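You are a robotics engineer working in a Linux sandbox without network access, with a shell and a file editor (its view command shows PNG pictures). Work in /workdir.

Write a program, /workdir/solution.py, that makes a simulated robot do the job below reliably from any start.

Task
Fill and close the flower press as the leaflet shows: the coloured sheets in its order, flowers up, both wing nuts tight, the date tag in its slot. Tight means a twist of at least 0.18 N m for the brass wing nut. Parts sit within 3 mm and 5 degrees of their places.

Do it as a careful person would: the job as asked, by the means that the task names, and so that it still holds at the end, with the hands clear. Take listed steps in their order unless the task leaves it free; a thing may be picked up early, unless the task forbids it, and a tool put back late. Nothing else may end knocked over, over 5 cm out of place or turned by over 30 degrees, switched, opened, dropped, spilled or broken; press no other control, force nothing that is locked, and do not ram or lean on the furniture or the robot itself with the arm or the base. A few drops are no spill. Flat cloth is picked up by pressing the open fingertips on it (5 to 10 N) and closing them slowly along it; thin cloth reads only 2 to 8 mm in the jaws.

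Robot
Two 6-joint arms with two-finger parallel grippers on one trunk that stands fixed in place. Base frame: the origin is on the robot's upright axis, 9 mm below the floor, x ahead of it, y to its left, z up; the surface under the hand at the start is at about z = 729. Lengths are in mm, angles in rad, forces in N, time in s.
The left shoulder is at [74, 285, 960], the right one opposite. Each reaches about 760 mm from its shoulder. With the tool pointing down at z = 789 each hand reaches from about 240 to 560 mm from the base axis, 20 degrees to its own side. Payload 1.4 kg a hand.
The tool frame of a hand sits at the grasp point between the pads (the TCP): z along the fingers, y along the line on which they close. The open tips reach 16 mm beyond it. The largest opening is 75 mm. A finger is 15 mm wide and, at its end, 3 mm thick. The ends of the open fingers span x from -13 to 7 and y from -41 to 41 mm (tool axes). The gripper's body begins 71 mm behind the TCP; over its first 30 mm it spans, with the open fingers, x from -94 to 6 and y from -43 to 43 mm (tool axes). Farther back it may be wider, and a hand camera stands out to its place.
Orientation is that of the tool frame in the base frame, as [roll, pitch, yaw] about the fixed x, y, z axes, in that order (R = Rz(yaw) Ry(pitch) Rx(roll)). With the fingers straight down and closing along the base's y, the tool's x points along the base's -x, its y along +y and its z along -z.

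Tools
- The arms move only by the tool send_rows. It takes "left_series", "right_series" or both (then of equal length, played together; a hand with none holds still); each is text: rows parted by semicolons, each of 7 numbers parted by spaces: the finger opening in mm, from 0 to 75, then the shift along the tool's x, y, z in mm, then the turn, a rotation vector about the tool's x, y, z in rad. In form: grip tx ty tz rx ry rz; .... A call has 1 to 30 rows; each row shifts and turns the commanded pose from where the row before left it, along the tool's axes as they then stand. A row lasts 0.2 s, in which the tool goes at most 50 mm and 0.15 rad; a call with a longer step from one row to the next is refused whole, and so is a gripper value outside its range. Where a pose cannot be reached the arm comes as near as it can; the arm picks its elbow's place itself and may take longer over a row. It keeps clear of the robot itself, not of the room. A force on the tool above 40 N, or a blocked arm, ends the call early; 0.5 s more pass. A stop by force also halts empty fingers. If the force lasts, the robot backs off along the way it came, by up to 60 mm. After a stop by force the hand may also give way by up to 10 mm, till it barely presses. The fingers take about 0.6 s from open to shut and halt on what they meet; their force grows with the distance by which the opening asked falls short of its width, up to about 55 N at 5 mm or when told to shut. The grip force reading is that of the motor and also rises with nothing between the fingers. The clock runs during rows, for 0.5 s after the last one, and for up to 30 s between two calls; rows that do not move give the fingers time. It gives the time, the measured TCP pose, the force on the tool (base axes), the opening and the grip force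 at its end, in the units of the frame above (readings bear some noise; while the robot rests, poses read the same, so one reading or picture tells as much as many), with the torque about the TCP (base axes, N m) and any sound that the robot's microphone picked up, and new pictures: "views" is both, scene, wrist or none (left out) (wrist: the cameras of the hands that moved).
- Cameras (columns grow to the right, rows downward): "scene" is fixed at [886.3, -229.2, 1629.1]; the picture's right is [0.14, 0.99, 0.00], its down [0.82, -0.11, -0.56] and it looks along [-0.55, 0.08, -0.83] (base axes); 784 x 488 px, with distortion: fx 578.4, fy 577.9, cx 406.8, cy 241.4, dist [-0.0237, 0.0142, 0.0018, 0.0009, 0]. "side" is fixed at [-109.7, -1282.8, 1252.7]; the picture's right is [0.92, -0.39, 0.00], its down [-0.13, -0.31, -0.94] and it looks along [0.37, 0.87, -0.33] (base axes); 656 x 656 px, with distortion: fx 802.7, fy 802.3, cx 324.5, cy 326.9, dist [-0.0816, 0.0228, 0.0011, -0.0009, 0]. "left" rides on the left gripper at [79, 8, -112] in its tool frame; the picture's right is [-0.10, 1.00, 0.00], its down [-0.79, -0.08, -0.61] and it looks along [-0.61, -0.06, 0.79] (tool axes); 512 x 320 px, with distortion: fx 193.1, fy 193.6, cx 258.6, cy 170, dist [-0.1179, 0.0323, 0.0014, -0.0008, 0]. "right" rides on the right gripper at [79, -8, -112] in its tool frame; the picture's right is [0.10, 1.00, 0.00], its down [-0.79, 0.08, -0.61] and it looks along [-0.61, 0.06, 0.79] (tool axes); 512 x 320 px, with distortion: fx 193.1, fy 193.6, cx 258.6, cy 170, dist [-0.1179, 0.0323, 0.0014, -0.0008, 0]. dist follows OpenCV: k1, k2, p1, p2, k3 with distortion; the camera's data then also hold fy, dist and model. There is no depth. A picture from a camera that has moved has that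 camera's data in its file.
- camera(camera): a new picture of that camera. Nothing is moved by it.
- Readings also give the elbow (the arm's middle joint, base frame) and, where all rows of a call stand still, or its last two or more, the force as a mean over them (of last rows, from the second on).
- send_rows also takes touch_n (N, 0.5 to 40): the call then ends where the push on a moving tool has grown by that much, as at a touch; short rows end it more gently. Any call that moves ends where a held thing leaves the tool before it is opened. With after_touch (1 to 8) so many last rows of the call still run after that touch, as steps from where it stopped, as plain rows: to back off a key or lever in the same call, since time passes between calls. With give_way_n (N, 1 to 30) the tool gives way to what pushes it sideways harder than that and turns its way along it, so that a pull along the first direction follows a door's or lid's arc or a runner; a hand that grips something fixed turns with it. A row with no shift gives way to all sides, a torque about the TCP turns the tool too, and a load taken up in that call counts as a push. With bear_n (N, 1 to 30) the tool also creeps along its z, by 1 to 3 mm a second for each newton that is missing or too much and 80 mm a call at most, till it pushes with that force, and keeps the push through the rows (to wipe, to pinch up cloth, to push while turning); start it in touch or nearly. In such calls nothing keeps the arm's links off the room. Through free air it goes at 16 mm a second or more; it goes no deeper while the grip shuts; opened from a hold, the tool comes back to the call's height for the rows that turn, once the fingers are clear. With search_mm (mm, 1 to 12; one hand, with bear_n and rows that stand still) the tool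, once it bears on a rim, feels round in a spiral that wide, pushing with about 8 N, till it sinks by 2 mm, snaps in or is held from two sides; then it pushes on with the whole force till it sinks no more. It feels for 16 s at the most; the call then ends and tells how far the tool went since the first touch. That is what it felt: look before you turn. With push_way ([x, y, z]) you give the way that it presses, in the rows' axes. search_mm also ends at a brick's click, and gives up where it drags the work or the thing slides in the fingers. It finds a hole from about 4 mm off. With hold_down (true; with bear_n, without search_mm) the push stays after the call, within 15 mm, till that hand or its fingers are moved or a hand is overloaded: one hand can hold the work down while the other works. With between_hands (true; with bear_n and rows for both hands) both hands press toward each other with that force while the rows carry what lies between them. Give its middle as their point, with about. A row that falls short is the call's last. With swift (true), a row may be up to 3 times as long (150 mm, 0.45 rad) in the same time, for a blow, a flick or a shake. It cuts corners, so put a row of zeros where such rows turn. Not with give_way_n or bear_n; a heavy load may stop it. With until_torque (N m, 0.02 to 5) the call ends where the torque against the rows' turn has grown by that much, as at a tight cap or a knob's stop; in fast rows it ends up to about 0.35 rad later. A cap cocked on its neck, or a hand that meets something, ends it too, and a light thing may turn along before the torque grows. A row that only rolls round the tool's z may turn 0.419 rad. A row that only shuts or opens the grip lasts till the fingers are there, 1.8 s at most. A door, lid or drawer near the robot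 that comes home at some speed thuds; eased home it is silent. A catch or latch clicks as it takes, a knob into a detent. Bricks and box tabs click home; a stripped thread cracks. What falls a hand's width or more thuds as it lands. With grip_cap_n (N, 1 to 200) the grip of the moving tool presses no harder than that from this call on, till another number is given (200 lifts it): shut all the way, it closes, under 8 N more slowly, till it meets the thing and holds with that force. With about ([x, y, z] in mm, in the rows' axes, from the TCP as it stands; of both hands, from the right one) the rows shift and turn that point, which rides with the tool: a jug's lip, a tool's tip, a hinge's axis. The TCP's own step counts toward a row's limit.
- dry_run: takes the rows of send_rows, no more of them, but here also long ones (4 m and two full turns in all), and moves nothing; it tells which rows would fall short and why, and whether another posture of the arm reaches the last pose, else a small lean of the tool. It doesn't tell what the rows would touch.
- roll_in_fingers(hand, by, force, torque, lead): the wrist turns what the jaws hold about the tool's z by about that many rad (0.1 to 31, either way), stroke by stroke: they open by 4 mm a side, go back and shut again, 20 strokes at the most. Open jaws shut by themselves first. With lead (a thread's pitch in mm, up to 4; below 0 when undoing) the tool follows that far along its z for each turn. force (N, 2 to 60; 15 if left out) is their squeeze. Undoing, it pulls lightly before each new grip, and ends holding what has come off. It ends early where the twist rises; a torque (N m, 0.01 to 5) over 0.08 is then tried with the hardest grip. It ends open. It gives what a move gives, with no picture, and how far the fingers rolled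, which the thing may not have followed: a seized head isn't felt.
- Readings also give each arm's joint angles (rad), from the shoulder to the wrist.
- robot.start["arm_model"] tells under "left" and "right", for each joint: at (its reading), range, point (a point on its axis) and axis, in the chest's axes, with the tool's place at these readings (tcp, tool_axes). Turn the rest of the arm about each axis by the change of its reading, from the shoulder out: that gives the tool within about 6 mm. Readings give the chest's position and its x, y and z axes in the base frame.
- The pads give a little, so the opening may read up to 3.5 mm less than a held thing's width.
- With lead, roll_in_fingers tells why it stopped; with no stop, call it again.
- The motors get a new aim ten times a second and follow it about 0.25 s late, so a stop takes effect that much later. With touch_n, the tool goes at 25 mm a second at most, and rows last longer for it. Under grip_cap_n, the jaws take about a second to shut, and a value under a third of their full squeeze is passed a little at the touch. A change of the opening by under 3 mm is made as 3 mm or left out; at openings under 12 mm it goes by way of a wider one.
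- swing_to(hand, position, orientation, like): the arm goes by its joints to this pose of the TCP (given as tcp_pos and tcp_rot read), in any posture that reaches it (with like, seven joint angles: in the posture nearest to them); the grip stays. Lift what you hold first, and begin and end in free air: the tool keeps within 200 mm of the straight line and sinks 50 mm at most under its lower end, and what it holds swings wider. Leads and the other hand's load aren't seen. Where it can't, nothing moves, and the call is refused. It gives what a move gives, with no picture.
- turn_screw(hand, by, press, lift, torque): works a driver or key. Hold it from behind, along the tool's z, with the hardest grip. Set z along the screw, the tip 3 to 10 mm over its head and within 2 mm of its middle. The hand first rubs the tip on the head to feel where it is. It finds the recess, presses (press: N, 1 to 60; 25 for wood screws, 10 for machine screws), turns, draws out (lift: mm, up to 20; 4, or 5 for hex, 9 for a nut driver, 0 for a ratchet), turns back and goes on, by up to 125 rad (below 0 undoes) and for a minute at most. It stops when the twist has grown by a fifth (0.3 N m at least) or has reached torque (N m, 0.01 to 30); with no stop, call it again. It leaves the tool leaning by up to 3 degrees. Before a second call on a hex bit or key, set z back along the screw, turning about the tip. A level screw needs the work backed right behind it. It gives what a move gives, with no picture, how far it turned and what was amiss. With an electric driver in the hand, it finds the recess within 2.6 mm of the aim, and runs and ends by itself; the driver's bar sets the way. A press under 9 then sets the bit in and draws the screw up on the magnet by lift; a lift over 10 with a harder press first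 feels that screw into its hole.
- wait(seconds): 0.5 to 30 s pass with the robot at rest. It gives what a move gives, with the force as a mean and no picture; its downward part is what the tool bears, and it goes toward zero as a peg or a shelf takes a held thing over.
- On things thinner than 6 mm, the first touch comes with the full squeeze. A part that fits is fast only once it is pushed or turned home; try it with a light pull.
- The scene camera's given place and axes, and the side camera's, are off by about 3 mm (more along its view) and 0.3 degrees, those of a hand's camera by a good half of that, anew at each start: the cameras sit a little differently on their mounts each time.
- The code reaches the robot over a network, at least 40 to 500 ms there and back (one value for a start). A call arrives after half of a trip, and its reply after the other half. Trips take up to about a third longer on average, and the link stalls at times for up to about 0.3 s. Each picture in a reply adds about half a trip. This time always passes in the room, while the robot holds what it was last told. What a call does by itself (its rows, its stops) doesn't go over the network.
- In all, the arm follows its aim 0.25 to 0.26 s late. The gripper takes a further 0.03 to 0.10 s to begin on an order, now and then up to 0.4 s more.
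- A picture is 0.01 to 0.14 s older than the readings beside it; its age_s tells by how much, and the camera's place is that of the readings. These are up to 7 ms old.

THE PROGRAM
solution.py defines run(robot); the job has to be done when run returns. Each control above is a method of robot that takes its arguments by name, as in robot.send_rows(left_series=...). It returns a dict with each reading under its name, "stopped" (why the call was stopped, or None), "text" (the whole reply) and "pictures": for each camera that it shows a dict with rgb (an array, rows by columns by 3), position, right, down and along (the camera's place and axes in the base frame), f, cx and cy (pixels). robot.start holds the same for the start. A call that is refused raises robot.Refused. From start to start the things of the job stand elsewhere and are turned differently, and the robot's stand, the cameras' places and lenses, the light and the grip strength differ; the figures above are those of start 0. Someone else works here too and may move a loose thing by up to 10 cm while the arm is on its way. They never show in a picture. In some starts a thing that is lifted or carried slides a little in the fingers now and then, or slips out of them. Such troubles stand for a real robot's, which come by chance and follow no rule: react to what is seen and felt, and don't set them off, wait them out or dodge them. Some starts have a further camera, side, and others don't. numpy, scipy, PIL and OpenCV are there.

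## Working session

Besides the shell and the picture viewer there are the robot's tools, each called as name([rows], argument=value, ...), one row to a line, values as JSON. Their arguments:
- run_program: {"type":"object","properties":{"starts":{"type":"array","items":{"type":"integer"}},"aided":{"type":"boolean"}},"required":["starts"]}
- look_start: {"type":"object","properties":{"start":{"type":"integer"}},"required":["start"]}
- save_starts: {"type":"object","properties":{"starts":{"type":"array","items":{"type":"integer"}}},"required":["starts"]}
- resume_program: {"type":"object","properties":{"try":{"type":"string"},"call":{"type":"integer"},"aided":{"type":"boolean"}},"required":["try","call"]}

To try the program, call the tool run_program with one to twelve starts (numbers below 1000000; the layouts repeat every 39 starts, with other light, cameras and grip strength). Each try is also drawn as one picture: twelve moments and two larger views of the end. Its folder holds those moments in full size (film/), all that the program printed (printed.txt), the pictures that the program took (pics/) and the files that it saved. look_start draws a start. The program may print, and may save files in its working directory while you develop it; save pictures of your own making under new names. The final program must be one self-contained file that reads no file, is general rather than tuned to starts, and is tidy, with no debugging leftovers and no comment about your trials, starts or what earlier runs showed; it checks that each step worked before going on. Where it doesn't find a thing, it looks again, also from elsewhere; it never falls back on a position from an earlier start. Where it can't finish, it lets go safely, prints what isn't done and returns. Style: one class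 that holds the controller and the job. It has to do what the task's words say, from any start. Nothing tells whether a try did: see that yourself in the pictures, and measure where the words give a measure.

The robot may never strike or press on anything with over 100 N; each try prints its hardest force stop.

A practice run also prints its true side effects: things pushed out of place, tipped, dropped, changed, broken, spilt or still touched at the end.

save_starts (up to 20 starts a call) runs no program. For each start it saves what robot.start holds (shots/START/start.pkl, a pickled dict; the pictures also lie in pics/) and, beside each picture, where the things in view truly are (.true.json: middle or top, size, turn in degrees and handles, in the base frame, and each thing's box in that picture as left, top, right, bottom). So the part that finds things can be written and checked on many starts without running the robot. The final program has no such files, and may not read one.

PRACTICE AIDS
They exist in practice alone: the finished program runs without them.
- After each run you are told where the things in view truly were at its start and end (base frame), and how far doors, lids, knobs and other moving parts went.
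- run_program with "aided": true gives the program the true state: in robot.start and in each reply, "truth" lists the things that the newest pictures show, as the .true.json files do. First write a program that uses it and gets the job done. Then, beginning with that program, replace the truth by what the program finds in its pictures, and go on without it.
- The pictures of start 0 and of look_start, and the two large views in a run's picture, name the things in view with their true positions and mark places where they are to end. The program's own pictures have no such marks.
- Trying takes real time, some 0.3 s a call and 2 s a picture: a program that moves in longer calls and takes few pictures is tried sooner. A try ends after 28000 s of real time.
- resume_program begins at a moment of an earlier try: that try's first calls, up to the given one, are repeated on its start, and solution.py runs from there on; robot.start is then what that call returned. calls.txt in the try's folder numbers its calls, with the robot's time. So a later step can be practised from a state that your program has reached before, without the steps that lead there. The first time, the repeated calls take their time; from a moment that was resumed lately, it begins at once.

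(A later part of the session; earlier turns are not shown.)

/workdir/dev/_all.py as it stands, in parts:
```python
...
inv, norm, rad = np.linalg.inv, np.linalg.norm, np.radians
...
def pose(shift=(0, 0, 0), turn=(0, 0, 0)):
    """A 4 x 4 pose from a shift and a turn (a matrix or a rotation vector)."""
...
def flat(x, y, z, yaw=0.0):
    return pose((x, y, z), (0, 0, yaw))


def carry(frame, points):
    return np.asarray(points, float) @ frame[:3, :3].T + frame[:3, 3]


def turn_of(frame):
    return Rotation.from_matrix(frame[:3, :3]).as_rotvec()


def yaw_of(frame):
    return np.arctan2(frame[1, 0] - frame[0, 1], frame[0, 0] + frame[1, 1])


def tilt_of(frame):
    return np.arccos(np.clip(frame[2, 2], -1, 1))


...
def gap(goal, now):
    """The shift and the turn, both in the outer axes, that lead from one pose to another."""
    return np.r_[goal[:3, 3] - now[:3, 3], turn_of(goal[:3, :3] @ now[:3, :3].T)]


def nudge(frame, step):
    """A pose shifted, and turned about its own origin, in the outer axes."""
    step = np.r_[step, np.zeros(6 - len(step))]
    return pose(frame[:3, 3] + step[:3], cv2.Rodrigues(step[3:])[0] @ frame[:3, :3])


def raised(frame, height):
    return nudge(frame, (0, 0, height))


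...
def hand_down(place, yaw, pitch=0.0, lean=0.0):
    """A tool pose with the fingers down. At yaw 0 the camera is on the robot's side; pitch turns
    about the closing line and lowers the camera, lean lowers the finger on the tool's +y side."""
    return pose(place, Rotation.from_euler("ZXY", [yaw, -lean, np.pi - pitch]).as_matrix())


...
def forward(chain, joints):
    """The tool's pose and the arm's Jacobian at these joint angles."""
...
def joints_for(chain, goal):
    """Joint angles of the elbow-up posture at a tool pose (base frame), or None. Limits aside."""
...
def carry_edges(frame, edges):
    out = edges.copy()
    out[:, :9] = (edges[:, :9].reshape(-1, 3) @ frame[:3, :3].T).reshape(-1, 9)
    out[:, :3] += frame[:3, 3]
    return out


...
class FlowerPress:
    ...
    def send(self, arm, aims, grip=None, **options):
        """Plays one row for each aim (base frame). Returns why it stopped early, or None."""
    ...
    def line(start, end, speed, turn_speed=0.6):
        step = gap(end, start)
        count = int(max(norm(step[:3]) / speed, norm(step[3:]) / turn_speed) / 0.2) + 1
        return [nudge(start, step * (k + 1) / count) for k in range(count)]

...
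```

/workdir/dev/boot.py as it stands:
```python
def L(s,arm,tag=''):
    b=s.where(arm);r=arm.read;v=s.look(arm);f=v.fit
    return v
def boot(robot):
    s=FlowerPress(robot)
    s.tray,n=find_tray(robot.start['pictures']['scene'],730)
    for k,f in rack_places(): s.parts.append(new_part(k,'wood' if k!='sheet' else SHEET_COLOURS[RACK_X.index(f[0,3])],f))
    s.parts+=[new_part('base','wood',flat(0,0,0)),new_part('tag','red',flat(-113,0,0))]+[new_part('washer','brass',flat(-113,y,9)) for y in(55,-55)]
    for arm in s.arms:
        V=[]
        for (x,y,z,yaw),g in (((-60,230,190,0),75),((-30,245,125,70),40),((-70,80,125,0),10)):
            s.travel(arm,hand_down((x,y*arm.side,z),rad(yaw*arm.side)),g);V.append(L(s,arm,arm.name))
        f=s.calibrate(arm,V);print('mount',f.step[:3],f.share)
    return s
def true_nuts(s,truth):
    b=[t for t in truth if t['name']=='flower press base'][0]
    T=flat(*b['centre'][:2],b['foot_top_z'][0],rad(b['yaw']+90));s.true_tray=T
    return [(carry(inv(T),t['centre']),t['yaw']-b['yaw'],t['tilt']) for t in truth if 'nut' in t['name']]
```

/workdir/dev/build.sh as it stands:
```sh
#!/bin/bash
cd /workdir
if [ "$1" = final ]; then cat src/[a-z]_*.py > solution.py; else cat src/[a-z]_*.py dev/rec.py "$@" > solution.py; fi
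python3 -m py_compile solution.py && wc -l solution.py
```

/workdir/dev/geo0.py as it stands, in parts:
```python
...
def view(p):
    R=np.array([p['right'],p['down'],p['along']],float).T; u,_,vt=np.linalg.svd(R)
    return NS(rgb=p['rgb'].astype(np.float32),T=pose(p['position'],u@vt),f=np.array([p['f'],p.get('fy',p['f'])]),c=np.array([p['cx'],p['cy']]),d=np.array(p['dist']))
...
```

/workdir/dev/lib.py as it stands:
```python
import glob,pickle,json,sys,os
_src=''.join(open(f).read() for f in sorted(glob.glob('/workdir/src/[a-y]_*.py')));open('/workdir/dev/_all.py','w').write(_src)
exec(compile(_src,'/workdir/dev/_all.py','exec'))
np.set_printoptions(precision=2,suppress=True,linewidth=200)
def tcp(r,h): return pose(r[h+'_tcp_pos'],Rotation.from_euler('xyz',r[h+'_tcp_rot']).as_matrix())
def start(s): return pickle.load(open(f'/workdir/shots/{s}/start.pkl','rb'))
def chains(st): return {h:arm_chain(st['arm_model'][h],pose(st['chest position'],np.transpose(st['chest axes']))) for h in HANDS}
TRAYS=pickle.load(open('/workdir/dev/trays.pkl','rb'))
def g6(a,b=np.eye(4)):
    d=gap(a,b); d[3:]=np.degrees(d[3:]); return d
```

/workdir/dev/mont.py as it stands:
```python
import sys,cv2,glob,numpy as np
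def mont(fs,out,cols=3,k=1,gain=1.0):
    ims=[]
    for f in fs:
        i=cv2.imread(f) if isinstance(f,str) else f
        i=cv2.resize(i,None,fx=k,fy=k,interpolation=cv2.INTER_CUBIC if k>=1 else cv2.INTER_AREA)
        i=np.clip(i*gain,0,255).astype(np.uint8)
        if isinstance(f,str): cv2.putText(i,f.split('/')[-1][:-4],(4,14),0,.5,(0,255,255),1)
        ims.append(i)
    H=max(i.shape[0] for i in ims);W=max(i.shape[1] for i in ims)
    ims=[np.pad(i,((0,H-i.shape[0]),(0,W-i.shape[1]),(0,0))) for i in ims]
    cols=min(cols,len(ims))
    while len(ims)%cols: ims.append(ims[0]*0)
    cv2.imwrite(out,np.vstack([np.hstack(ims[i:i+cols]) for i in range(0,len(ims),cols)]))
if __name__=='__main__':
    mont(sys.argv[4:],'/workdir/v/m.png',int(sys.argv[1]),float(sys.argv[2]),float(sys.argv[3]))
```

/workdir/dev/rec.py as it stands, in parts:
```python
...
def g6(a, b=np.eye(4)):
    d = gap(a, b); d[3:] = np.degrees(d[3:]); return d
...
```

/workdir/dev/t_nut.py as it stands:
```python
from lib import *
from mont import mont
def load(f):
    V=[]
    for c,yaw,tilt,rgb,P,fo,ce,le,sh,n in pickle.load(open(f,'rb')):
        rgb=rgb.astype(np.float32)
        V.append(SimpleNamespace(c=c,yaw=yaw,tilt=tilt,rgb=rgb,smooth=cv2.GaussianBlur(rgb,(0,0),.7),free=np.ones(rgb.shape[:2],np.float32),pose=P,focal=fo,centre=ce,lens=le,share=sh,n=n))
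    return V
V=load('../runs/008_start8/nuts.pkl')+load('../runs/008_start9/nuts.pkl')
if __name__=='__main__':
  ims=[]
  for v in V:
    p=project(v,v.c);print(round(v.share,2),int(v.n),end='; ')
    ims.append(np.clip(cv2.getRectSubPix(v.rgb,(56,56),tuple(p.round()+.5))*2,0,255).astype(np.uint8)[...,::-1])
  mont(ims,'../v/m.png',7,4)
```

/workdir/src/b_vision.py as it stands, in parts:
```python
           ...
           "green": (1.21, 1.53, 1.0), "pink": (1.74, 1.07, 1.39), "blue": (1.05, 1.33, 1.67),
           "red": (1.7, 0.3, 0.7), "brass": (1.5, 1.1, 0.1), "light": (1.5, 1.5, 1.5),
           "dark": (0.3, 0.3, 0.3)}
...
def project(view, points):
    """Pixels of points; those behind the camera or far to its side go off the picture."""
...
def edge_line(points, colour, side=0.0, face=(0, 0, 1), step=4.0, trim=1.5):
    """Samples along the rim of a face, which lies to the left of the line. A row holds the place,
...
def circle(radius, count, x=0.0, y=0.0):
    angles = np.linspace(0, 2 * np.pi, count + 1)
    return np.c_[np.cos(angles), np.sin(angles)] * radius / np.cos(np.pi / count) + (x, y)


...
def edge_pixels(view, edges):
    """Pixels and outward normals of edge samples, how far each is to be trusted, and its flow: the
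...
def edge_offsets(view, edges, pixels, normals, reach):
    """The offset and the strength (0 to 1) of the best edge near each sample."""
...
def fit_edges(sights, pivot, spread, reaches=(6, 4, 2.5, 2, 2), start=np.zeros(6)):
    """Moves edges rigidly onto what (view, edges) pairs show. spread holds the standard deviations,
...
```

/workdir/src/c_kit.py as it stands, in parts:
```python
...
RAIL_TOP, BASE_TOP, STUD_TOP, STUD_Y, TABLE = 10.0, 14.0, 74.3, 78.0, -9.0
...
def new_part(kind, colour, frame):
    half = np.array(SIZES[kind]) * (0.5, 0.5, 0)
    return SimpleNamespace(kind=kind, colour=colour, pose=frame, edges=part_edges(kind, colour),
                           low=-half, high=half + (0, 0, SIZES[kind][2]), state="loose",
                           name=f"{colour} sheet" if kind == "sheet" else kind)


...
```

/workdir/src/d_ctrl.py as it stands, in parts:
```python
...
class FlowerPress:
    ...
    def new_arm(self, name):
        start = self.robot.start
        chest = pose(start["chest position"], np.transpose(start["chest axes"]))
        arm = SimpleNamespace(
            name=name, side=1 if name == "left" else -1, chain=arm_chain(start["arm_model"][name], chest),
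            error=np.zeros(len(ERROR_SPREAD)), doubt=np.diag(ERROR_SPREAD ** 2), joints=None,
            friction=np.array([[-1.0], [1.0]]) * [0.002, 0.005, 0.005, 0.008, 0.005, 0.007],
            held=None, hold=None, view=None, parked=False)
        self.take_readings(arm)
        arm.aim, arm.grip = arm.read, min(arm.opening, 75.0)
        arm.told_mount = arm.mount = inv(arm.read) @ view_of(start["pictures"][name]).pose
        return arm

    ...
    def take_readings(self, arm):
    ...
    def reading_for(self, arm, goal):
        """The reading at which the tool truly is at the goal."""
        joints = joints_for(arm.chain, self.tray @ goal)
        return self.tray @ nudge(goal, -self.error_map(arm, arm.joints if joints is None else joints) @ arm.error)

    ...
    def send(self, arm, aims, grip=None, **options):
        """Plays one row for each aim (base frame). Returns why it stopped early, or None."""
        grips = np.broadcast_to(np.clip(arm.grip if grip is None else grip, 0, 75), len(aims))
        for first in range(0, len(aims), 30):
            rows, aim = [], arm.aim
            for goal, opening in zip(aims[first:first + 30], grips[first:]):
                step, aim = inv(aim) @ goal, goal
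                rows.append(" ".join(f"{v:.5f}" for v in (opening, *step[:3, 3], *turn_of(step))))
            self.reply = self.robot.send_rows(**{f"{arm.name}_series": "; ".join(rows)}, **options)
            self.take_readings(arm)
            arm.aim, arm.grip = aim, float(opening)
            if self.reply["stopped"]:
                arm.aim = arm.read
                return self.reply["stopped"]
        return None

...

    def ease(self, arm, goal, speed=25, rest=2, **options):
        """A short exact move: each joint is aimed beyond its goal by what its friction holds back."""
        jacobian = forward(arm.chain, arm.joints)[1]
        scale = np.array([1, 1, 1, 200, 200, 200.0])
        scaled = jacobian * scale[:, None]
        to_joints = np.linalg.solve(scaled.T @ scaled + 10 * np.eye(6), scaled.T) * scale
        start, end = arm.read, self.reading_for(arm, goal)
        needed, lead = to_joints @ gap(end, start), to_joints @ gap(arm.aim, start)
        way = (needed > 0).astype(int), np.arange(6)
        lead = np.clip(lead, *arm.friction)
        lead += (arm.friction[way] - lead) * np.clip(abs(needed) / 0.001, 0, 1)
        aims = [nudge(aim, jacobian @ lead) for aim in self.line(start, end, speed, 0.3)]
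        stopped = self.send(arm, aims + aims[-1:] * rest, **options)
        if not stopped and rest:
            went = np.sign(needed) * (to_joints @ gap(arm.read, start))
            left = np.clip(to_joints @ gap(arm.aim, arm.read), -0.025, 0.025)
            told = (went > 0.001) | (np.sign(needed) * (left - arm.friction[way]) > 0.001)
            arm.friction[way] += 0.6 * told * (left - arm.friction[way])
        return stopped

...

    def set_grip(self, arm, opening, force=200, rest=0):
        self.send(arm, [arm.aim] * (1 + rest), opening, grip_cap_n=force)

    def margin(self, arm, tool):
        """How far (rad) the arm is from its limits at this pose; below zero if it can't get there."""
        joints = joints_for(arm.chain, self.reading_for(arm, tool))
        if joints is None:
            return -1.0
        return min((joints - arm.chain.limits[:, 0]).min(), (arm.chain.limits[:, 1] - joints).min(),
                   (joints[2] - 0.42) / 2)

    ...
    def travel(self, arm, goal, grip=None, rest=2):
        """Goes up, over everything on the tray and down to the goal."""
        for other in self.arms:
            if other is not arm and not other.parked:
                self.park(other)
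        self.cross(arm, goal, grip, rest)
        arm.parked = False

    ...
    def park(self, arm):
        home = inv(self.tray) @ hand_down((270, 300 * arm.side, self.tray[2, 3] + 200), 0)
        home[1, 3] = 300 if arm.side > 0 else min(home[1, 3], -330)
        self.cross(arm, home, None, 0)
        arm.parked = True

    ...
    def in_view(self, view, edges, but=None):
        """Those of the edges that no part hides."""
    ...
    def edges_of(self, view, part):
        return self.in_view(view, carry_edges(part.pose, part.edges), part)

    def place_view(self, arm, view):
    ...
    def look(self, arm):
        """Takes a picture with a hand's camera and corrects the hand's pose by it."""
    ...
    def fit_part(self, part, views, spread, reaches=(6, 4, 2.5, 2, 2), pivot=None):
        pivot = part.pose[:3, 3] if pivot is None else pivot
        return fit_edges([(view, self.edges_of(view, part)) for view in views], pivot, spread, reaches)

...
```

View /workdir/v/m.png

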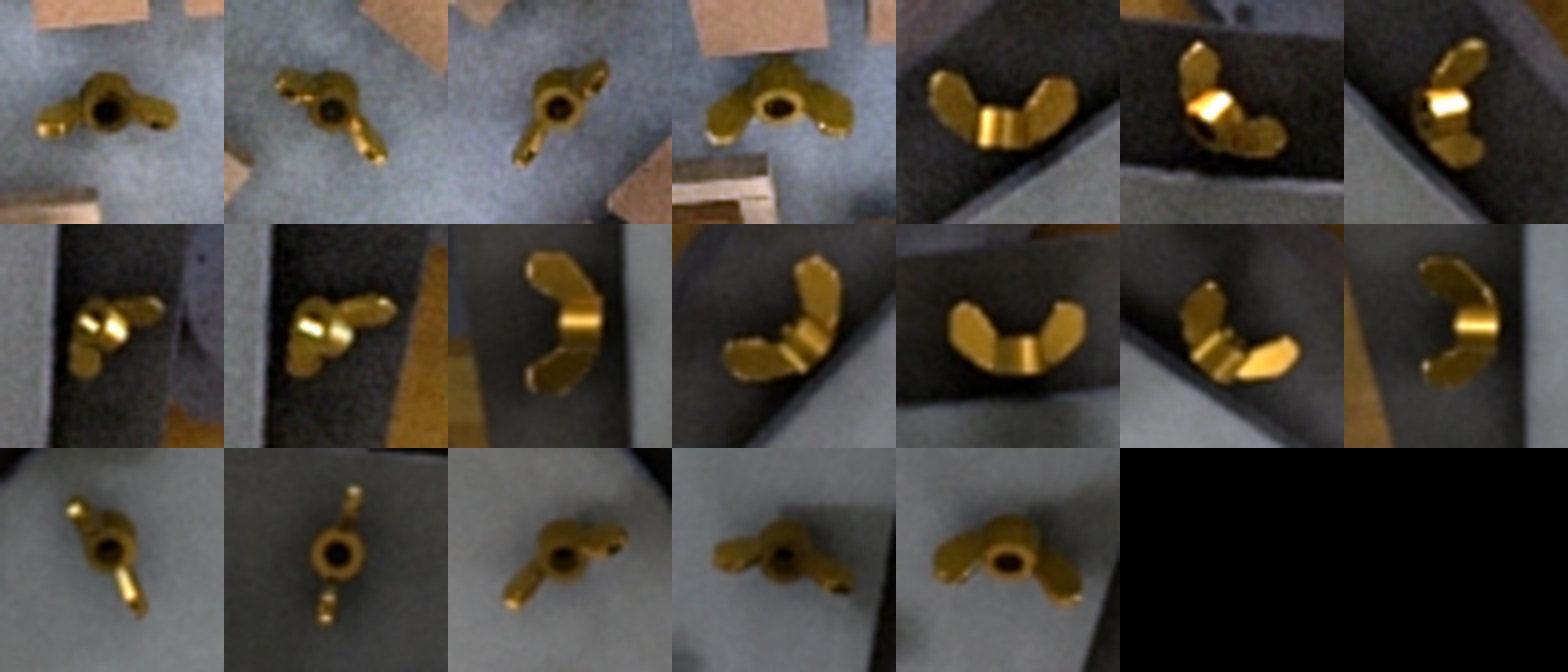

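```bash
cd /workdir && cat >> src/c_kit.py <<'E'


# ---------------------------------------------------------------- wing nuts in pictures

def nut_pieces(wing=((5, 0.8), (11.6, 4.2), (15.5, 9.5), (15.5, 13), (13.5, 15), (10.5, 15), (7, 11), (5, 7)),
               thickness=2.6, hub=((6.5, 0), (5.2, 8))):
    """A wing nut as three convex bodies."""
    angles = np.linspace(0, 2 * np.pi, 20, endpoint=False)
    return [np.array([(r * np.cos(a), r * np.sin(a), z) for r, z in hub for a in angles])] + [
        np.array([(x, side * y, z) for y, z in wing for x in (-thickness / 2, thickness / 2)]) for side in (1, -1)]


NUT_PIECES, NUT_MIDDLE = nut_pieces(), np.array([0, 0, 7.0])


def brassiness(rgb):
    red, green, blue = np.moveaxis(rgb, -1, 0)
    return np.clip(((green - blue) / (green + 4) - 0.35) / 0.25, 0, 1) * np.clip((green / (red + 1) - 0.45) * 10, 0, 1)


def outline(view, frame, pieces, colour):
    """Edge samples along the outline of convex bodies as this camera sees them."""
    corners = [carry(frame, piece) for piece in pieces]
    pixels = [project(view, points).astype(np.float32) for points in corners]
    orders = [cv2.convexHull(p, clockwise=True, returnPoints=False)[:, 0] for p in pixels]
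    toward = view.pose[:3, 3] - frame[:3, 3]
    lines = []
    for k, order in enumerate(orders):
        edges = edge_line(corners[k][np.r_[order, order[0]]], colour, face=toward / norm(toward), step=1.5, trim=0)
        beside = project(view, edges[:, :3] + edges[:, 6:9])
        others = [pixels[j][orders[j]] for j in range(len(pieces)) if j != k]
        lines.append(edges[[all(cv2.pointPolygonTest(hull, tuple(p), True) < -0.5 for hull in others) for p in beside]])
    return np.vstack(lines)
E
sed -i 's/"brass": (1.5, 1.1, 0.1)/"brass": (1.0, 1.4, 0.1)/' src/b_vision.py
cd dev && cat > t_nut2.py <<'E'
from t_nut import *
def sil(v,frame,pieces,o,k=4,n=56):
    im=np.zeros((n*k,n*k),np.uint8)
    for p in pieces: cv2.fillConvexPoly(im,cv2.convexHull((((project(v,carry(frame,p))-o+.5)*k-.5)*16).astype(np.int32)),255,8,4)
    return cv2.resize(im,(n,n),interpolation=cv2.INTER_AREA)/255.
G={}
for v in V:
    v.o=project(v,v.c).round().astype(int)-28;v.b=brassiness(v.smooth[v.o[1]:v.o[1]+56,v.o[0]:v.o[0]+56]);G.setdefault(tuple(v.c),[]).append(v)
Rs=Rotation.random(1200,random_state=0).as_matrix();F={}
for c,vs in G.items():
    def sc(f): return sum((sil(v,f,NUT_PIECES,v.o,1)*(2*v.b-1)).sum() for v in vs)
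    F[c]=max((pose(c,R)@pose(-NUT_MIDDLE) for R in Rs),key=sc)
x=np.r_[np.ravel(nut_pieces.__defaults__[0]),2.6,6.5,5.2,8];x0=x.copy()
mk=lambda x:nut_pieces(x[:16].reshape(-1,2),x[16],((x[17],0),(x[18],x[19])))
for it in range(8):
    P=mk(x);J=[];r=[];W=[]
    for ci,(c,vs) in enumerate(G.items()):
        for k in range(2):
            f=fit_edges([(v,outline(v,F[c],P,'brass')) for v in vs],np.array(c),(3,3,3,.3,.3,.3),(3,2));F[c]=f.motion@F[c]
        if it==7: print(c,carry(F[c],(0,0,7.5)),np.degrees(tilt_of(F[c])),f.share,f.swell)
        for v in vs:
            e=outline(v,F[c],P,'brass');px,n,t,fl=edge_pixels(v,e);o,s=edge_offsets(v,e,px,n,2);q=px+o[:,None]*n
            def dist(x,Fr=F[c]):
                H=[cv2.convexHull(project(v,carry(Fr,p)).astype(np.float32)) for p in mk(x)]
                return np.array([max(cv2.pointPolygonTest(h,tuple(p),True) for h in H) for p in q])
            d=dist(x);Jp=np.zeros((len(d),24));Jp[:,6*ci:6*ci+6]=np.transpose([(dist(x,nudge(F[c],u*.003))-d)/.003 for u in np.eye(6)])
            J.append(np.c_[np.transpose([(dist(x+.02*u)-d)/.02 for u in np.eye(len(x))]),Jp]);r.append(d);W.append(t*s/(1+(d/.6)**2))
    J=np.vstack(J);r=np.concatenate(r);W=np.concatenate(W)
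    x=x-np.linalg.solve(J.T@(J*W[:,None])+.5*np.eye(44),J.T@(W*r)+.5*np.r_[x-x0,np.zeros(24)])[:20]
print(x,np.sqrt((W*r*r).sum()/W.sum()))
ims=[]
for v in V:
    im=cv2.resize(np.clip(v.rgb[v.o[1]:v.o[1]+56,v.o[0]:v.o[0]+56]*2,0,255).astype(np.uint8)[...,::-1],None,fx=4,fy=4,interpolation=cv2.INTER_CUBIC)
    for p in project(v,outline(v,F[tuple(v.c)],mk(x),'brass')[:,:3]): cv2.circle(im,tuple(((p-v.o+.5)*4).astype(int).tolist()),1,(255,255,0),-1)
    ims.append(im)
mont(ims[::2],'../v/m.png',5)
E
python3 t_nut2.py
```

```text
(np.float64(43.33430166429099), np.float64(132.299426677776), np.float64(8.0)) [ 42.94 132.04   7.77] 0.5038138222376579 0.9920526979098945 -0.0053755351356568615
(np.float64(-193.40158524335348), np.float64(-70.68116315792969), np.float64(-4.0)) [-192.76  -71.15   -3.88] 126.70203623019665 0.741886639890871 0.12478533333939865
(np.float64(-192.59685736603774), np.float64(140.11227830824149), np.float64(-3.0)) [-191.39  142.06   -3.24] 107.14473795154113 0.8321291220292567 -0.0872494965433428
(np.float64(-153.28257425432952), np.float64(-94.15122107527849), np.float64(8.0)) [-154.17  -93.26    8.26] 0.4911886939281094 0.8848458140582601 -0.023690982781280054
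[ 6.03  0.22 11.8   4.59 14.97  8.93 14.61 12.19 13.28 14.36 10.17 14.31  7.24 11.27  5.11  6.99  2.46  6.09  5.4   7.67] 0.29004814493965786
```

View /workdir/v/m.png

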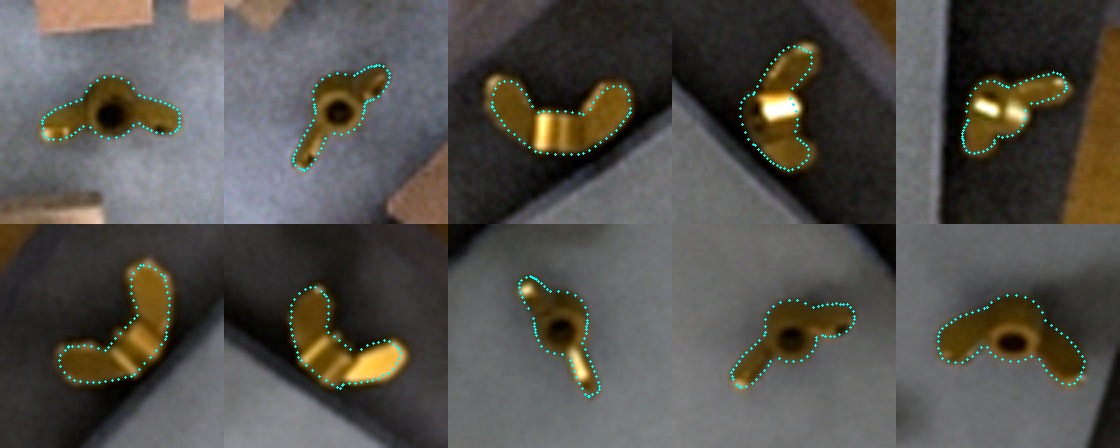

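```bash
cd /workdir && sed -i 's/"brass": (1.0, 1.4, 0.1)/"brass": (1.5, 1.25, 0.1), "on wood": (1.0, 1.4, 0.1)/' src/b_vision.py && cd dev && python3 t_nut2.py | sed 's/.*)) //'
```

```text
[ 42.9  132.02   7.67] 0.27366386201853565 0.9763294643260004 -0.033697630439881554
[-193.19  -71.34   -3.64] 118.34096787531053 0.9281510471849029 0.09144737223970167
[-191.33  142.43   -2.92] 95.1873165661018 0.963241361253925 -0.006248567907549574
[-154.23  -93.33    8.23] 0.42954546874469435 0.8958295413900917 -0.01218887074038375
[ 6.05  0.16 11.99  4.31 15.18  8.53 14.98 12.91 13.43 15.19  9.97 15.18  6.76 11.41  4.64  7.27  1.68  5.82  5.59  7.96] 0.29766141708200605
```

```bash
cd /workdir/dev && cat > t1.py <<'E'
from lib import *
c,q0,D=pickle.load(open(sorted(glob.glob('../runs/007*/d.pkl'))[-1],'rb'))
T0,J=forward(c,q0)
for i in range(0,36):
    tau=J.T@np.r_[D[i][5]/1000,D[i][6]]
    print(' '.join('%5.1f'%x for x in inv(J)@gap(forward(c,D[i][0])[0],D[i][3])*1000),'|',' '.join('%5.2f'%x for x in -tau))
E
python3 t1.py
```

```text
 -2.9  -5.2  20.6 -18.9  -7.0   8.9 |  0.13  0.34  0.13 -0.10 -0.11  0.07
 -2.6  -3.8  16.0 -15.3  -5.6   9.6 |  0.12  0.59  0.31 -0.08 -0.05  0.04
 -1.1  -2.3  14.6 -13.8  -4.1  11.1 | -0.23  0.37  0.31  0.05  0.07 -0.04
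 -2.7  -0.8   9.0 -10.2  -3.5   9.7 | -0.25 -0.43 -1.58 -1.21  0.01  0.19
 -1.3   0.8   7.3  -8.5  -2.0  10.6 | -0.00  0.15 -0.22 -0.32  0.01  0.09
 -2.3   2.4   4.0  -6.5  -0.4   9.5 |  0.21  0.38  0.51  0.22 -0.07  0.02
 -0.8   3.9   2.6  -5.0   1.2  10.9 | -0.08  0.77  0.65  0.12  0.11  0.01
  0.4   5.0   1.1  -3.6   2.6  11.4 | -0.03  0.30 -0.20 -0.38  0.03  0.08
 -3.8   2.2   4.4  -2.8   2.5   7.0 |  0.32 -0.59 -1.74 -1.27 -0.18  0.22
 -2.3   3.6   3.0  -1.3   4.0   8.5 |  0.15 -0.19 -1.07 -0.87 -0.06  0.15
 -0.7  -2.0  14.4  -8.1   6.2   9.2 |  0.06 -0.45 -1.13 -0.79 -0.04  0.12
  0.6  -0.1  12.2  -6.3   7.7  10.4 |  0.11  0.36  0.52  0.32 -0.02  0.04
 -0.3  -2.2  13.9  -8.2   6.1   8.9 | -0.15 -0.32 -1.39 -1.07  0.01  0.17
  0.8  -3.5  15.7 -10.1   4.4   8.1 |  0.44 -0.24 -0.60 -0.40 -0.19  0.10
 -0.8  -5.0  17.1 -11.5   2.8   6.6 | -0.22  0.04 -0.48 -0.45  0.10  0.08
  0.6  -4.1   4.3  -8.9   2.0   5.2 | -0.02  0.83  1.43  0.84  0.06 -0.08
 -1.2  -5.9   6.4 -10.7   0.5   3.7 |  0.43 -0.39  0.12  0.30 -0.21  0.02
 -2.5  -8.4  13.7 -13.7  -1.2   2.6 | -0.16 -0.42 -0.81 -0.52  0.03  0.07
 -2.8  -9.7  15.5 -15.3  -2.8   1.3 | -0.45 -0.68 -0.97 -0.51  0.13 -0.02
 -4.3 -11.2  16.9 -16.8  -4.3  -0.2 |  0.09 -0.57 -0.68 -0.31 -0.08  0.06
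 -3.5 -10.4  14.7 -16.4  -4.8  -1.2 | -0.01  0.35  1.56  1.22  0.05 -0.15
 -5.0 -11.9  16.2 -17.9  -6.3  -2.7 |  0.19  0.35  1.40  1.06 -0.09 -0.09
 -6.5 -13.4  17.7 -19.4  -7.8  -4.2 | -0.09  0.24  1.42  1.16  0.05 -0.10
 -2.5  -9.9  10.9 -14.1  -3.9  -5.6 |  0.14  0.40  1.52  1.17 -0.05 -0.12
 -3.4 -11.3  12.8 -15.7  -5.3  -7.0 |  0.26  0.17  1.56  1.31 -0.14 -0.08
 -4.3 -12.8  14.2 -17.2  -6.7  -8.5 | -0.04 -0.33  0.77  0.87 -0.03 -0.10
 -3.1 -12.5  13.8 -18.4  -7.9  -9.2 |  0.11  0.04  0.67  0.57 -0.04 -0.10
 -1.7 -11.1  11.7 -16.1  -4.1  -7.9 |  0.02 -0.06  1.20  1.13 -0.03 -0.17
 -0.9 -13.4  16.0 -17.7  -5.1  -7.2 | -0.34 -0.93 -0.77 -0.20  0.06 -0.06
 -1.7 -14.3  18.2 -19.9  -6.6  -8.0 | -0.22 -0.81 -0.16  0.30 -0.03 -0.08
  0.7 -12.1  14.6 -17.2  -3.3  -6.1 |  0.02  0.42  1.67  1.27  0.02 -0.18
  1.4  -9.8   9.1 -15.8  -4.8  -5.7 |  0.02  0.19  1.57  1.32 -0.01 -0.18
 -0.5 -11.8  11.4 -17.7  -6.2  -7.1 | -0.07 -0.24  0.45  0.55 -0.04 -0.04
 -2.1 -13.4  17.3 -19.7  -7.6  -8.9 | -0.18 -0.73 -0.52 -0.08 -0.00 -0.07
  0.4  -7.6   8.7 -15.2  -4.1  -6.8 |  0.36  0.23  1.38  1.11 -0.18 -0.09
 -1.1  -9.1  10.3 -16.6  -5.4  -8.0 | -0.24  0.66  1.68  1.16  0.11 -0.18
```

```bash
cd /workdir && cat > dev/exp6.py <<'E'
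def experiment(robot):
    s=FlowerPress(robot);arm=s.arms[1]
    A0=hand_down((430,-200,860),rad(-70));s.send(arm,s.line(arm.aim,A0,150)+[A0]*3)
    hop=lambda A:[raised(A,z) for z in(8,12,12,8,4,0,0,0)]
    def show(n,R):
        R=np.array(R);print(n);[print(' '.join('%.1f'%v for v in R[:,k])) for k in range(3)]
    def go(rows):
        s.send(arm,rows);return g6(arm.read,rows[-1])
    show('same',[go(hop(A0)) for k in range(8)])
    show('x',[go(hop(nudge(A0,(.25*k,0,0)))) for k in range(12)])
    for n,rows in(('3in1',[3]),('3in3',[1,2,3]),('6in1',[6])):
        go(hop(raised(A0,20)));show(n,[go([raised(arm.aim,-z) for z in rows+rows[-1:]*2]) for k in range(9)])
E
dev/build.sh dev/exp6.py
```

```text
805 solution.py
```

run_program(starts=[9], aided=true)

```text
start 9: the program ran to its end; ended at 89 s after 51 calls; force stops 0; side effects: none; picture: runs/009_start9/film.png
truly, at the start (base frame, mm): corrugated spacer middle [310.0, 235.0, 745.0], turned -93.0 degrees; daisy blotter sheet middle [467.0, -263.0, 744.0], turned -93.0 degrees; corrugated spacer middle [399.0, 231.0, 745.0], turned -93.0 degrees; violet blotter sheet middle [287.0, -255.0, 744.0], turned -93.0 degrees; corrugated spacer middle [489.0, 227.0, 745.0], turned -93.0 degrees; poppy blotter sheet middle [557.0, -267.0, 744.0], turned -93.0 degrees; corrugated spacer middle [579.0, 223.0, 745.0], turned -93.0 degrees; fern blotter sheet middle [377.0, -259.0, 744.0], turned -93.0 degrees; corrugated spacer middle [506.0, -19.0, 745.0], turned -93.0 degrees; flower press top middle [588.0, -23.0, 749.0], turned -93.0 degrees; brass washer middle [311.0, 45.0, 744.0], turned -93.0 degrees; brass washer middle [306.0, -65.0, 744.0], turned -93.0 degrees; date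 tag middle [308.0, -10.0, 758.0], turned -93.0 degrees; brass wing nut middle [236.0, 135.0, 730.0], turned 83.0 degrees; brass wing nut middle [263.0, -101.0, 741.0], turned 169.0 degrees; flower press base middle [421.0, -15.0, 770.0], turned -93.0 degrees
truly, at the end (base frame, mm): corrugated spacer middle [310.0, 235.0, 745.0], turned -93.0 degrees; daisy blotter sheet middle [467.0, -263.0, 744.0], turned -93.0 degrees; corrugated spacer middle [399.0, 231.0, 745.0], turned -93.0 degrees; violet blotter sheet middle [287.0, -255.0, 744.0], turned -93.0 degrees; corrugated spacer middle [489.0, 227.0, 745.0], turned -93.0 degrees; poppy blotter sheet middle [557.0, -267.0, 744.0], turned -93.0 degrees; corrugated spacer middle [579.0, 223.0, 745.0], turned -93.0 degrees; fern blotter sheet middle [377.0, -259.0, 744.0], turned -93.0 degrees; corrugated spacer middle [506.0, -19.0, 745.0], turned -93.0 degrees; flower press top middle [588.0, -23.0, 749.0], turned -93.0 degrees; brass washer middle [311.0, 45.0, 744.0], turned -93.0 degrees; brass washer middle [306.0, -65.0, 744.0], turned -93.0 degrees; date tag middle [308.0, -10.0, 758.0], turned -93.0 degrees; brass wing nut middle [236.0, 135.0, 730.0], turned 83.0 degrees; brass wing nut middle [263.0, -101.0, 741.0], turned 169.0 degrees; flower press base middle [421.0, -15.0, 770.0], turned -93.0 degrees
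same
-1.1 -0.9 -1.0 -1.3 -1.1 -1.1 -1.3 -0.5
0.4 0.5 0.4 1.0 0.5 0.7 0.7 0.4
2.0 2.0 2.3 1.6 1.7 2.5 2.3 1.5
x
-0.9 -0.6 -0.7 -0.9 -0.9 -0.9 -1.2 -0.9 -1.5 -1.8 -1.3 -1.4
0.4 0.4 0.6 0.2 0.5 0.7 0.2 0.3 0.3 0.3 0.5 0.3
1.7 1.5 2.3 2.0 1.8 2.1 2.2 2.3 2.1 2.1 2.6 2.2
3in1
-1.8 -1.7 -1.4 -1.3 -1.6 -1.4 -1.4 -1.3 -1.1
0.2 0.1 0.1 0.2 0.1 0.1 0.1 0.2 0.5
1.3 1.7 1.7 1.6 1.5 2.0 1.6 1.5 2.4
3in3
-1.7 -1.1 -1.2 -1.6 -1.1 -1.8 -1.6 -1.4 -1.0
-0.1 0.1 0.1 0.2 0.4 0.7 0.3 0.4 0.4
1.8 1.9 1.7 1.5 1.5 1.7 1.8 1.8 1.3
6in1
-1.4 -0.8 -0.6 -0.1 -0.8 -1.2 -1.3 -1.3 -1.2
0.4 0.0 0.2 0.4 0.6 0.3 0.5 0.6 0.5
1.8 1.4 2.1 1.9 2.2 2.1 1.7 1.9 1.5
calls 51 real 56 s, of it robot 56 s
```

```bash
cd /workdir && python3 - <<'E'
import re
p='src/c_kit.py';t=open(p).read()
a=t.index('def nut_pieces');b=t.index('NUT_PIECES, NUT_MIDDLE')
t=t[:a]+'''def nut_pieces():
    """A wing nut as three convex bodies: the hub and the wings."""
    angles = np.linspace(0, 2 * np.pi, 20, endpoint=False)
    hub = [(r * np.cos(a), r * np.sin(a), z) for r, z in ((6.1, 0), (5.4, 7.9)) for a in angles]
    wing = ((6, 0.3), (12, 4.4), (15.2, 8.7), (15.1, 12.8), (13.4, 15), (10, 15), (6.9, 11.4), (4.8, 7.2))
    wings = [[(x, side * y, z) for y, z in wing for x in (-1, 1)] for side in (1, -1)]
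    return [np.array(piece) for piece in [hub] + wings]


'''+t[b:]
open(p,'w').write(t)
p='src/d_ctrl.py';t=open(p).read()
t=t.replace('''            friction=np.array([[-1.0], [1.0]]) * [0.002, 0.005, 0.005, 0.008, 0.005, 0.007],
            held=None,''','''            lead=np.zeros(6), held=None,''')
t=t.replace('''            if self.reply["stopped"]:
                arm.aim = arm.read
                return self.reply["stopped"]
''','''            stopped = self.reply["stopped"] or ("out of reach" in self.reply["text"] and "out of reach")
            if stopped:
                arm.aim, arm.lead = arm.read, np.zeros(6)
                return stopped
''')
a=t.index('    def ease(');b=t.index('    def set_grip')
t=t[:a]+'''    def landing(self, arm, goal):
        """Aims that come down on the goal with every joint turning the same way each time, so that
        friction and play leave the hand behind its aim by nearly the same amount: its lead."""
        aim = nudge(self.reading_for(arm, goal), arm.lead)
        joints = joints_for(arm.chain, aim)
        jacobian = forward(arm.chain, arm.joints if joints is None else joints)[1]
        aside = nudge(raised(aim, 10), jacobian @ (0.01, 0, 0, 0, 0, 0.025))
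        return [aside, aside] + [raised(aim, z) for z in (9, 6, 3, 0, 0, 0)]

    def land(self, arm, goal, grip=None, gain=0.7):
        aims = self.landing(arm, goal)
        self.send(arm, self.line(arm.aim, aims[0], 80)[:-1] + aims, grip)
        view = self.look(arm)
        arm.lead += gain * (gap(arm.aim, arm.read) - arm.lead)
        return view

    def shift(self, arm, step, speed=25, rest=1, **options):
        """Moves the aim by a step in the tray's axes."""
        step = np.r_[step, np.zeros(6 - len(step))]
        end = nudge(arm.aim, np.kron(np.eye(2), self.tray[:3, :3]) @ step)
        return self.send(arm, self.line(arm.aim, end, speed) + [end] * rest, **options)

'''+t[b:]
t=t.replace('''        return self.in_view(view, carry_edges(part.pose, part.edges), part)
''','''        if part.kind == "nut":
            return self.in_view(view, outline(view, part.pose, NUT_PIECES, part.colour), part)
        return self.in_view(view, carry_edges(part.pose, part.edges), part)
''')
open(p,'w').write(t)
E
cat > dev/exp7.py <<'E'
def experiment(robot):
    s=boot(robot);arm=s.arms[1];out=open('dbg.txt','w')
    def P(*a): print(s.robot.n,*a,file=out,flush=True)
    def dry(goals):
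        rows=[];aim=arm.aim
        for g in goals:
            st=inv(aim)@g;aim=g;rows.append(" ".join(f"{v:.4f}" for v in (50,*st[:3,3],*turn_of(st))))
        return robot.dry_run(right_series='; '.join(rows))
    s.park(s.arms[0])
    for yaw,pitch,z,y in((0,0,740,-150),(0,0,800,-150),(0,0,700,-150),(0,0,650,-150),(0,0,740,0),(90,0,740,-150),(-60,0,740,-150),(0,30,740,-150)):
        r=dry([hand_down((x,y,z),rad(yaw),rad(pitch)) for x in (400,150)]);P(yaw,pitch,z,y,r['text'][:420])
    P(list(r))
    c,yaw,tilt=[n for n in true_nuts(s,robot.start['truth']) if n[2]==0][0]
    nut=new_part('nut','brass',flat(c[0],c[1],0,rad(yaw)));s.parts.append(nut)
    G=max((hand_down((0,0,10.5),a,rad(12))@pose((1.5,0,-8)) for a in(0,np.pi)),key=lambda g:s.margin(arm,nut.pose@g))
    def fit(v,sp):
        for k in range(2):
            f=s.fit_part(nut,[v],sp,(4,2.5,2),pivot=carry(nut.pose,(0,0,10)));nut.pose=f.motion@nut.pose
        tr=[t for t in s.robot.log[-1][2]['truth'] if 'nut' in t['name']];tr=min(tr,key=lambda t:norm(carry(inv(s.true_tray),t['centre'])-nut.pose[:3,3])) if tr else None
        P('nut',g6(nut.pose),'%.2f'%f.share,'true',tr and (carry(inv(s.true_tray),tr['centre'])-(0,0,7.5),tr['yaw'],tr['tilt']),'hand',g6(v.tool@inv(G)),'F',arm.force,arm.torque[2],arm.opening)
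    s.travel(arm,raised(nut.pose@G,40),45);s.look(arm)
    for k in range(2): fit(s.land(arm,raised(nut.pose@G,15)),(3,3,.01,1e-3,1e-3,.2))
    s.shift(arm,(0,0,-15));s.set_grip(arm,0,15,rest=5);v=s.look(arm);fit(v,(3,3,.01,1e-3,1e-3,.2))
    arm.held=nut;nut.state='held';arm.hold=inv(v.tool)@nut.pose;nut.colour='on wood'
    a=yaw_of(G@inv(hand_down((0,0,0),0)))
    T=lambda z,yaw:flat(0,-STUD_Y,z,rad(yaw)-a)
    s.travel(arm,T(STUD_TOP+20,110)@inv(arm.hold));fit(s.look(arm),(.3,.3,.01,.02,.02,.02))
    for k in range(5):
        v=s.land(arm,T(STUD_TOP+3,110)@inv(arm.hold));fit(v,(.3,.3,.01,.02,.02,.02))
        if norm(nut.pose[:2,3]-(0,-STUD_Y))<.5:break
    for k in range(4): s.shift(arm,(0,0,-3));fit(s.look(arm),(.3,.3,.3,.02,.02,.02))
    for k in range(6):
        z=nut.pose[2,3];P('turn')
        for y0 in (110,20):
            s.send(arm,[s.reading_for(arm,T(z-4,y)@inv(arm.hold)) for y in np.r_[np.linspace(y0,y0-90,12)[1:],y0-90]]);fit(s.look(arm),(.5,.5,.5,.02,.02,.05))
        s.set_grip(arm,50);arm.held=None;nut.state='loose';fit(s.look(arm),(.5,.5,2,.02,.02,.1));z=nut.pose[2,3]
        s.send(arm,[s.reading_for(arm,T(z+6,y)@G) for y in np.linspace(-70,110,24)]);nut.pose=nut.pose@flat(0,0,0,np.pi)
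        for i in range(2):fit(s.land(arm,T(z,110)@G),(.5,.5,2,.02,.02,.1))
        s.set_grip(arm,0,15,rest=5);v=s.look(arm);fit(v,(.5,.5,2,.02,.02,.1));arm.held=nut;nut.state='held';arm.hold=inv(v.tool)@nut.pose
    r=robot.roll_in_fingers(hand='right',by=6,force=15,lead=1);P(r['text'][-700:]);s.reply=r;s.take_readings(arm);arm.held=None;fit(s.look(arm),(.5,.5,2,.02,.02,.1))
E
dev/build.sh dev/boot.py dev/exp7.py
```

```text
849 solution.py
```

run_program(starts=[9], aided=true)

```text
start 9: the program ran to its end; ended at 76 s after 62 calls; force stops 0; side effects: press nut is still touched; picture: runs/010_start9/film.png
truly, at the start (base frame, mm): corrugated spacer middle [310.0, 235.0, 745.0], turned -93.0 degrees; daisy blotter sheet middle [467.0, -263.0, 744.0], turned -93.0 degrees; corrugated spacer middle [399.0, 231.0, 745.0], turned -93.0 degrees; violet blotter sheet middle [287.0, -255.0, 744.0], turned -93.0 degrees; corrugated spacer middle [489.0, 227.0, 745.0], turned -93.0 degrees; poppy blotter sheet middle [557.0, -267.0, 744.0], turned -93.0 degrees; corrugated spacer middle [579.0, 223.0, 745.0], turned -93.0 degrees; fern blotter sheet middle [377.0, -259.0, 744.0], turned -93.0 degrees; corrugated spacer middle [506.0, -19.0, 745.0], turned -93.0 degrees; flower press top middle [588.0, -23.0, 749.0], turned -93.0 degrees; brass washer middle [311.0, 45.0, 744.0], turned -93.0 degrees; brass washer middle [306.0, -65.0, 744.0], turned -93.0 degrees; date tag middle [308.0, -10.0, 758.0], turned -93.0 degrees; brass wing nut middle [236.0, 135.0, 730.0], turned 83.0 degrees; brass wing nut middle [263.0, -101.0, 741.0], turned 169.0 degrees; flower press base middle [421.0, -15.0, 770.0], turned -93.0 degrees
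truly, at the end (base frame, mm): corrugated spacer middle [310.0, 235.0, 745.0], turned -93.0 degrees; daisy blotter sheet middle [467.0, -263.0, 744.0], turned -93.0 degrees; corrugated spacer middle [399.0, 231.0, 745.0], turned -93.0 degrees; violet blotter sheet middle [287.0, -255.0, 744.0], turned -93.0 degrees; corrugated spacer middle [489.0, 227.0, 745.0], turned -93.0 degrees; poppy blotter sheet middle [557.0, -267.0, 744.0], turned -93.0 degrees; corrugated spacer middle [579.0, 223.0, 745.0], turned -93.0 degrees; fern blotter sheet middle [377.0, -259.0, 744.0], turned -93.0 degrees; corrugated spacer middle [506.0, -19.0, 745.0], turned -93.0 degrees; flower press top middle [588.0, -23.0, 749.0], turned -93.0 degrees; brass washer middle [311.0, 45.0, 744.0], turned -93.0 degrees; brass washer middle [306.0, -65.0, 744.0], turned -93.0 degrees; date tag middle [308.0, -10.0, 758.0], turned -93.0 degrees; brass wing nut middle [236.0, 135.0, 730.0], turned 83.0 degrees; brass wing nut middle [418.0, -94.0, 803.0], turned 20.0 degrees; flower press base middle [422.0, -16.0, 770.0], turned -93.0 degrees
truly, parts that move: badge press ram slides from 0 (shut) to 52 (open) mm: -0 at the start, -0 to -0 on the way, -0 at the end
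mount [ 0.61 -1.4  -1.8 ] 0.9556355225950296
mount [2.1  0.61 0.96] 0.945003331017242
Traceback (most recent call last):
  File "solution.py", line 788, in run
    try: globals().get('experiment', _run)(r)
         ~~~~~~~~~~~~~~~~~~~~~~~~~~~~~~~~~^^^
  File "solution.py", line 844, in experiment
    s.send(arm,[s.reading_for(arm,T(z-4,y)@inv(arm.hold)) for y in np.r_[np.linspace(y0,y0-90,12)[1:],y0-90]]);fit(s.look(arm),(.5,.5,.5,.02,.02,.05))
    ~~~~~~^^^^^^^^^^^^^^^^^^^^^^^^^^^^^^^^^^^^^^^^^^^^^^^^^^^^^^^^^^^^^^^^^^^^^^^^^^^^^^^^^^^^^^^^^^^^^^^^^^^^
  File "solution.py", line 590, in send
    self.reply = self.robot.send_rows(**{f"{arm.name}_series": "; ".join(rows)}, **options)
                 ~~~~~~~~~~~~~~~~~~~~^^^^^^^^^^^^^^^^^^^^^^^^^^^^^^^^^^^^^^^^^^^^^^^^^^^^^^
  File "solution.py", line 777, in call
    try: r = getattr(s.r, name)(**kw)
             ~~~~~~~~~~~~~~~~~~^^^^^^
Refused: row 1 steps farther than a row can; nothing moved
  File "solution.py", line 844, in experiment
    s.send(arm,[s.reading_for(arm,T(z-4,y)@inv(arm.hold)) for y in np.r_[np.linspace(y0,y0-90,12)[1:],y0-90]]);fit(s.look(arm),(.5,.5,.5,.02,.02,.05))
    ~~~~~~^^^^^^^^^^^^^^^^^^^^^^^^^^^^^^^^^^^^^^^^^^^^^^^^^^^^^^^^^^^^^^^^^^^^^^^^^^^^^^^^^^^^^^^^^^^^^^^^^^^^
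  File "solution.py", line 590, in send
    self.reply = self.robot.send_rows(**{f"{arm.name}_series": "; ".join(rows)}, **options)
                 ~~~~~~~~~~~~~~~~~~~~^^^^^^^^^^^^^^^^^^^^^^^^^^^^^^^^^^^^^^^^^^^^^^^^^^^^^^
  File "solution.py", line 777, in call
    try: r = getattr(s.r, name)(**kw)
             ~~~~~~~~~~~~~~~~~~^^^^^^
           ~~~~~~~~~~~~^^
Refused: row 1 steps farther than a row can; nothing moved

calls 62 real 97 s, of it robot 94 s
```

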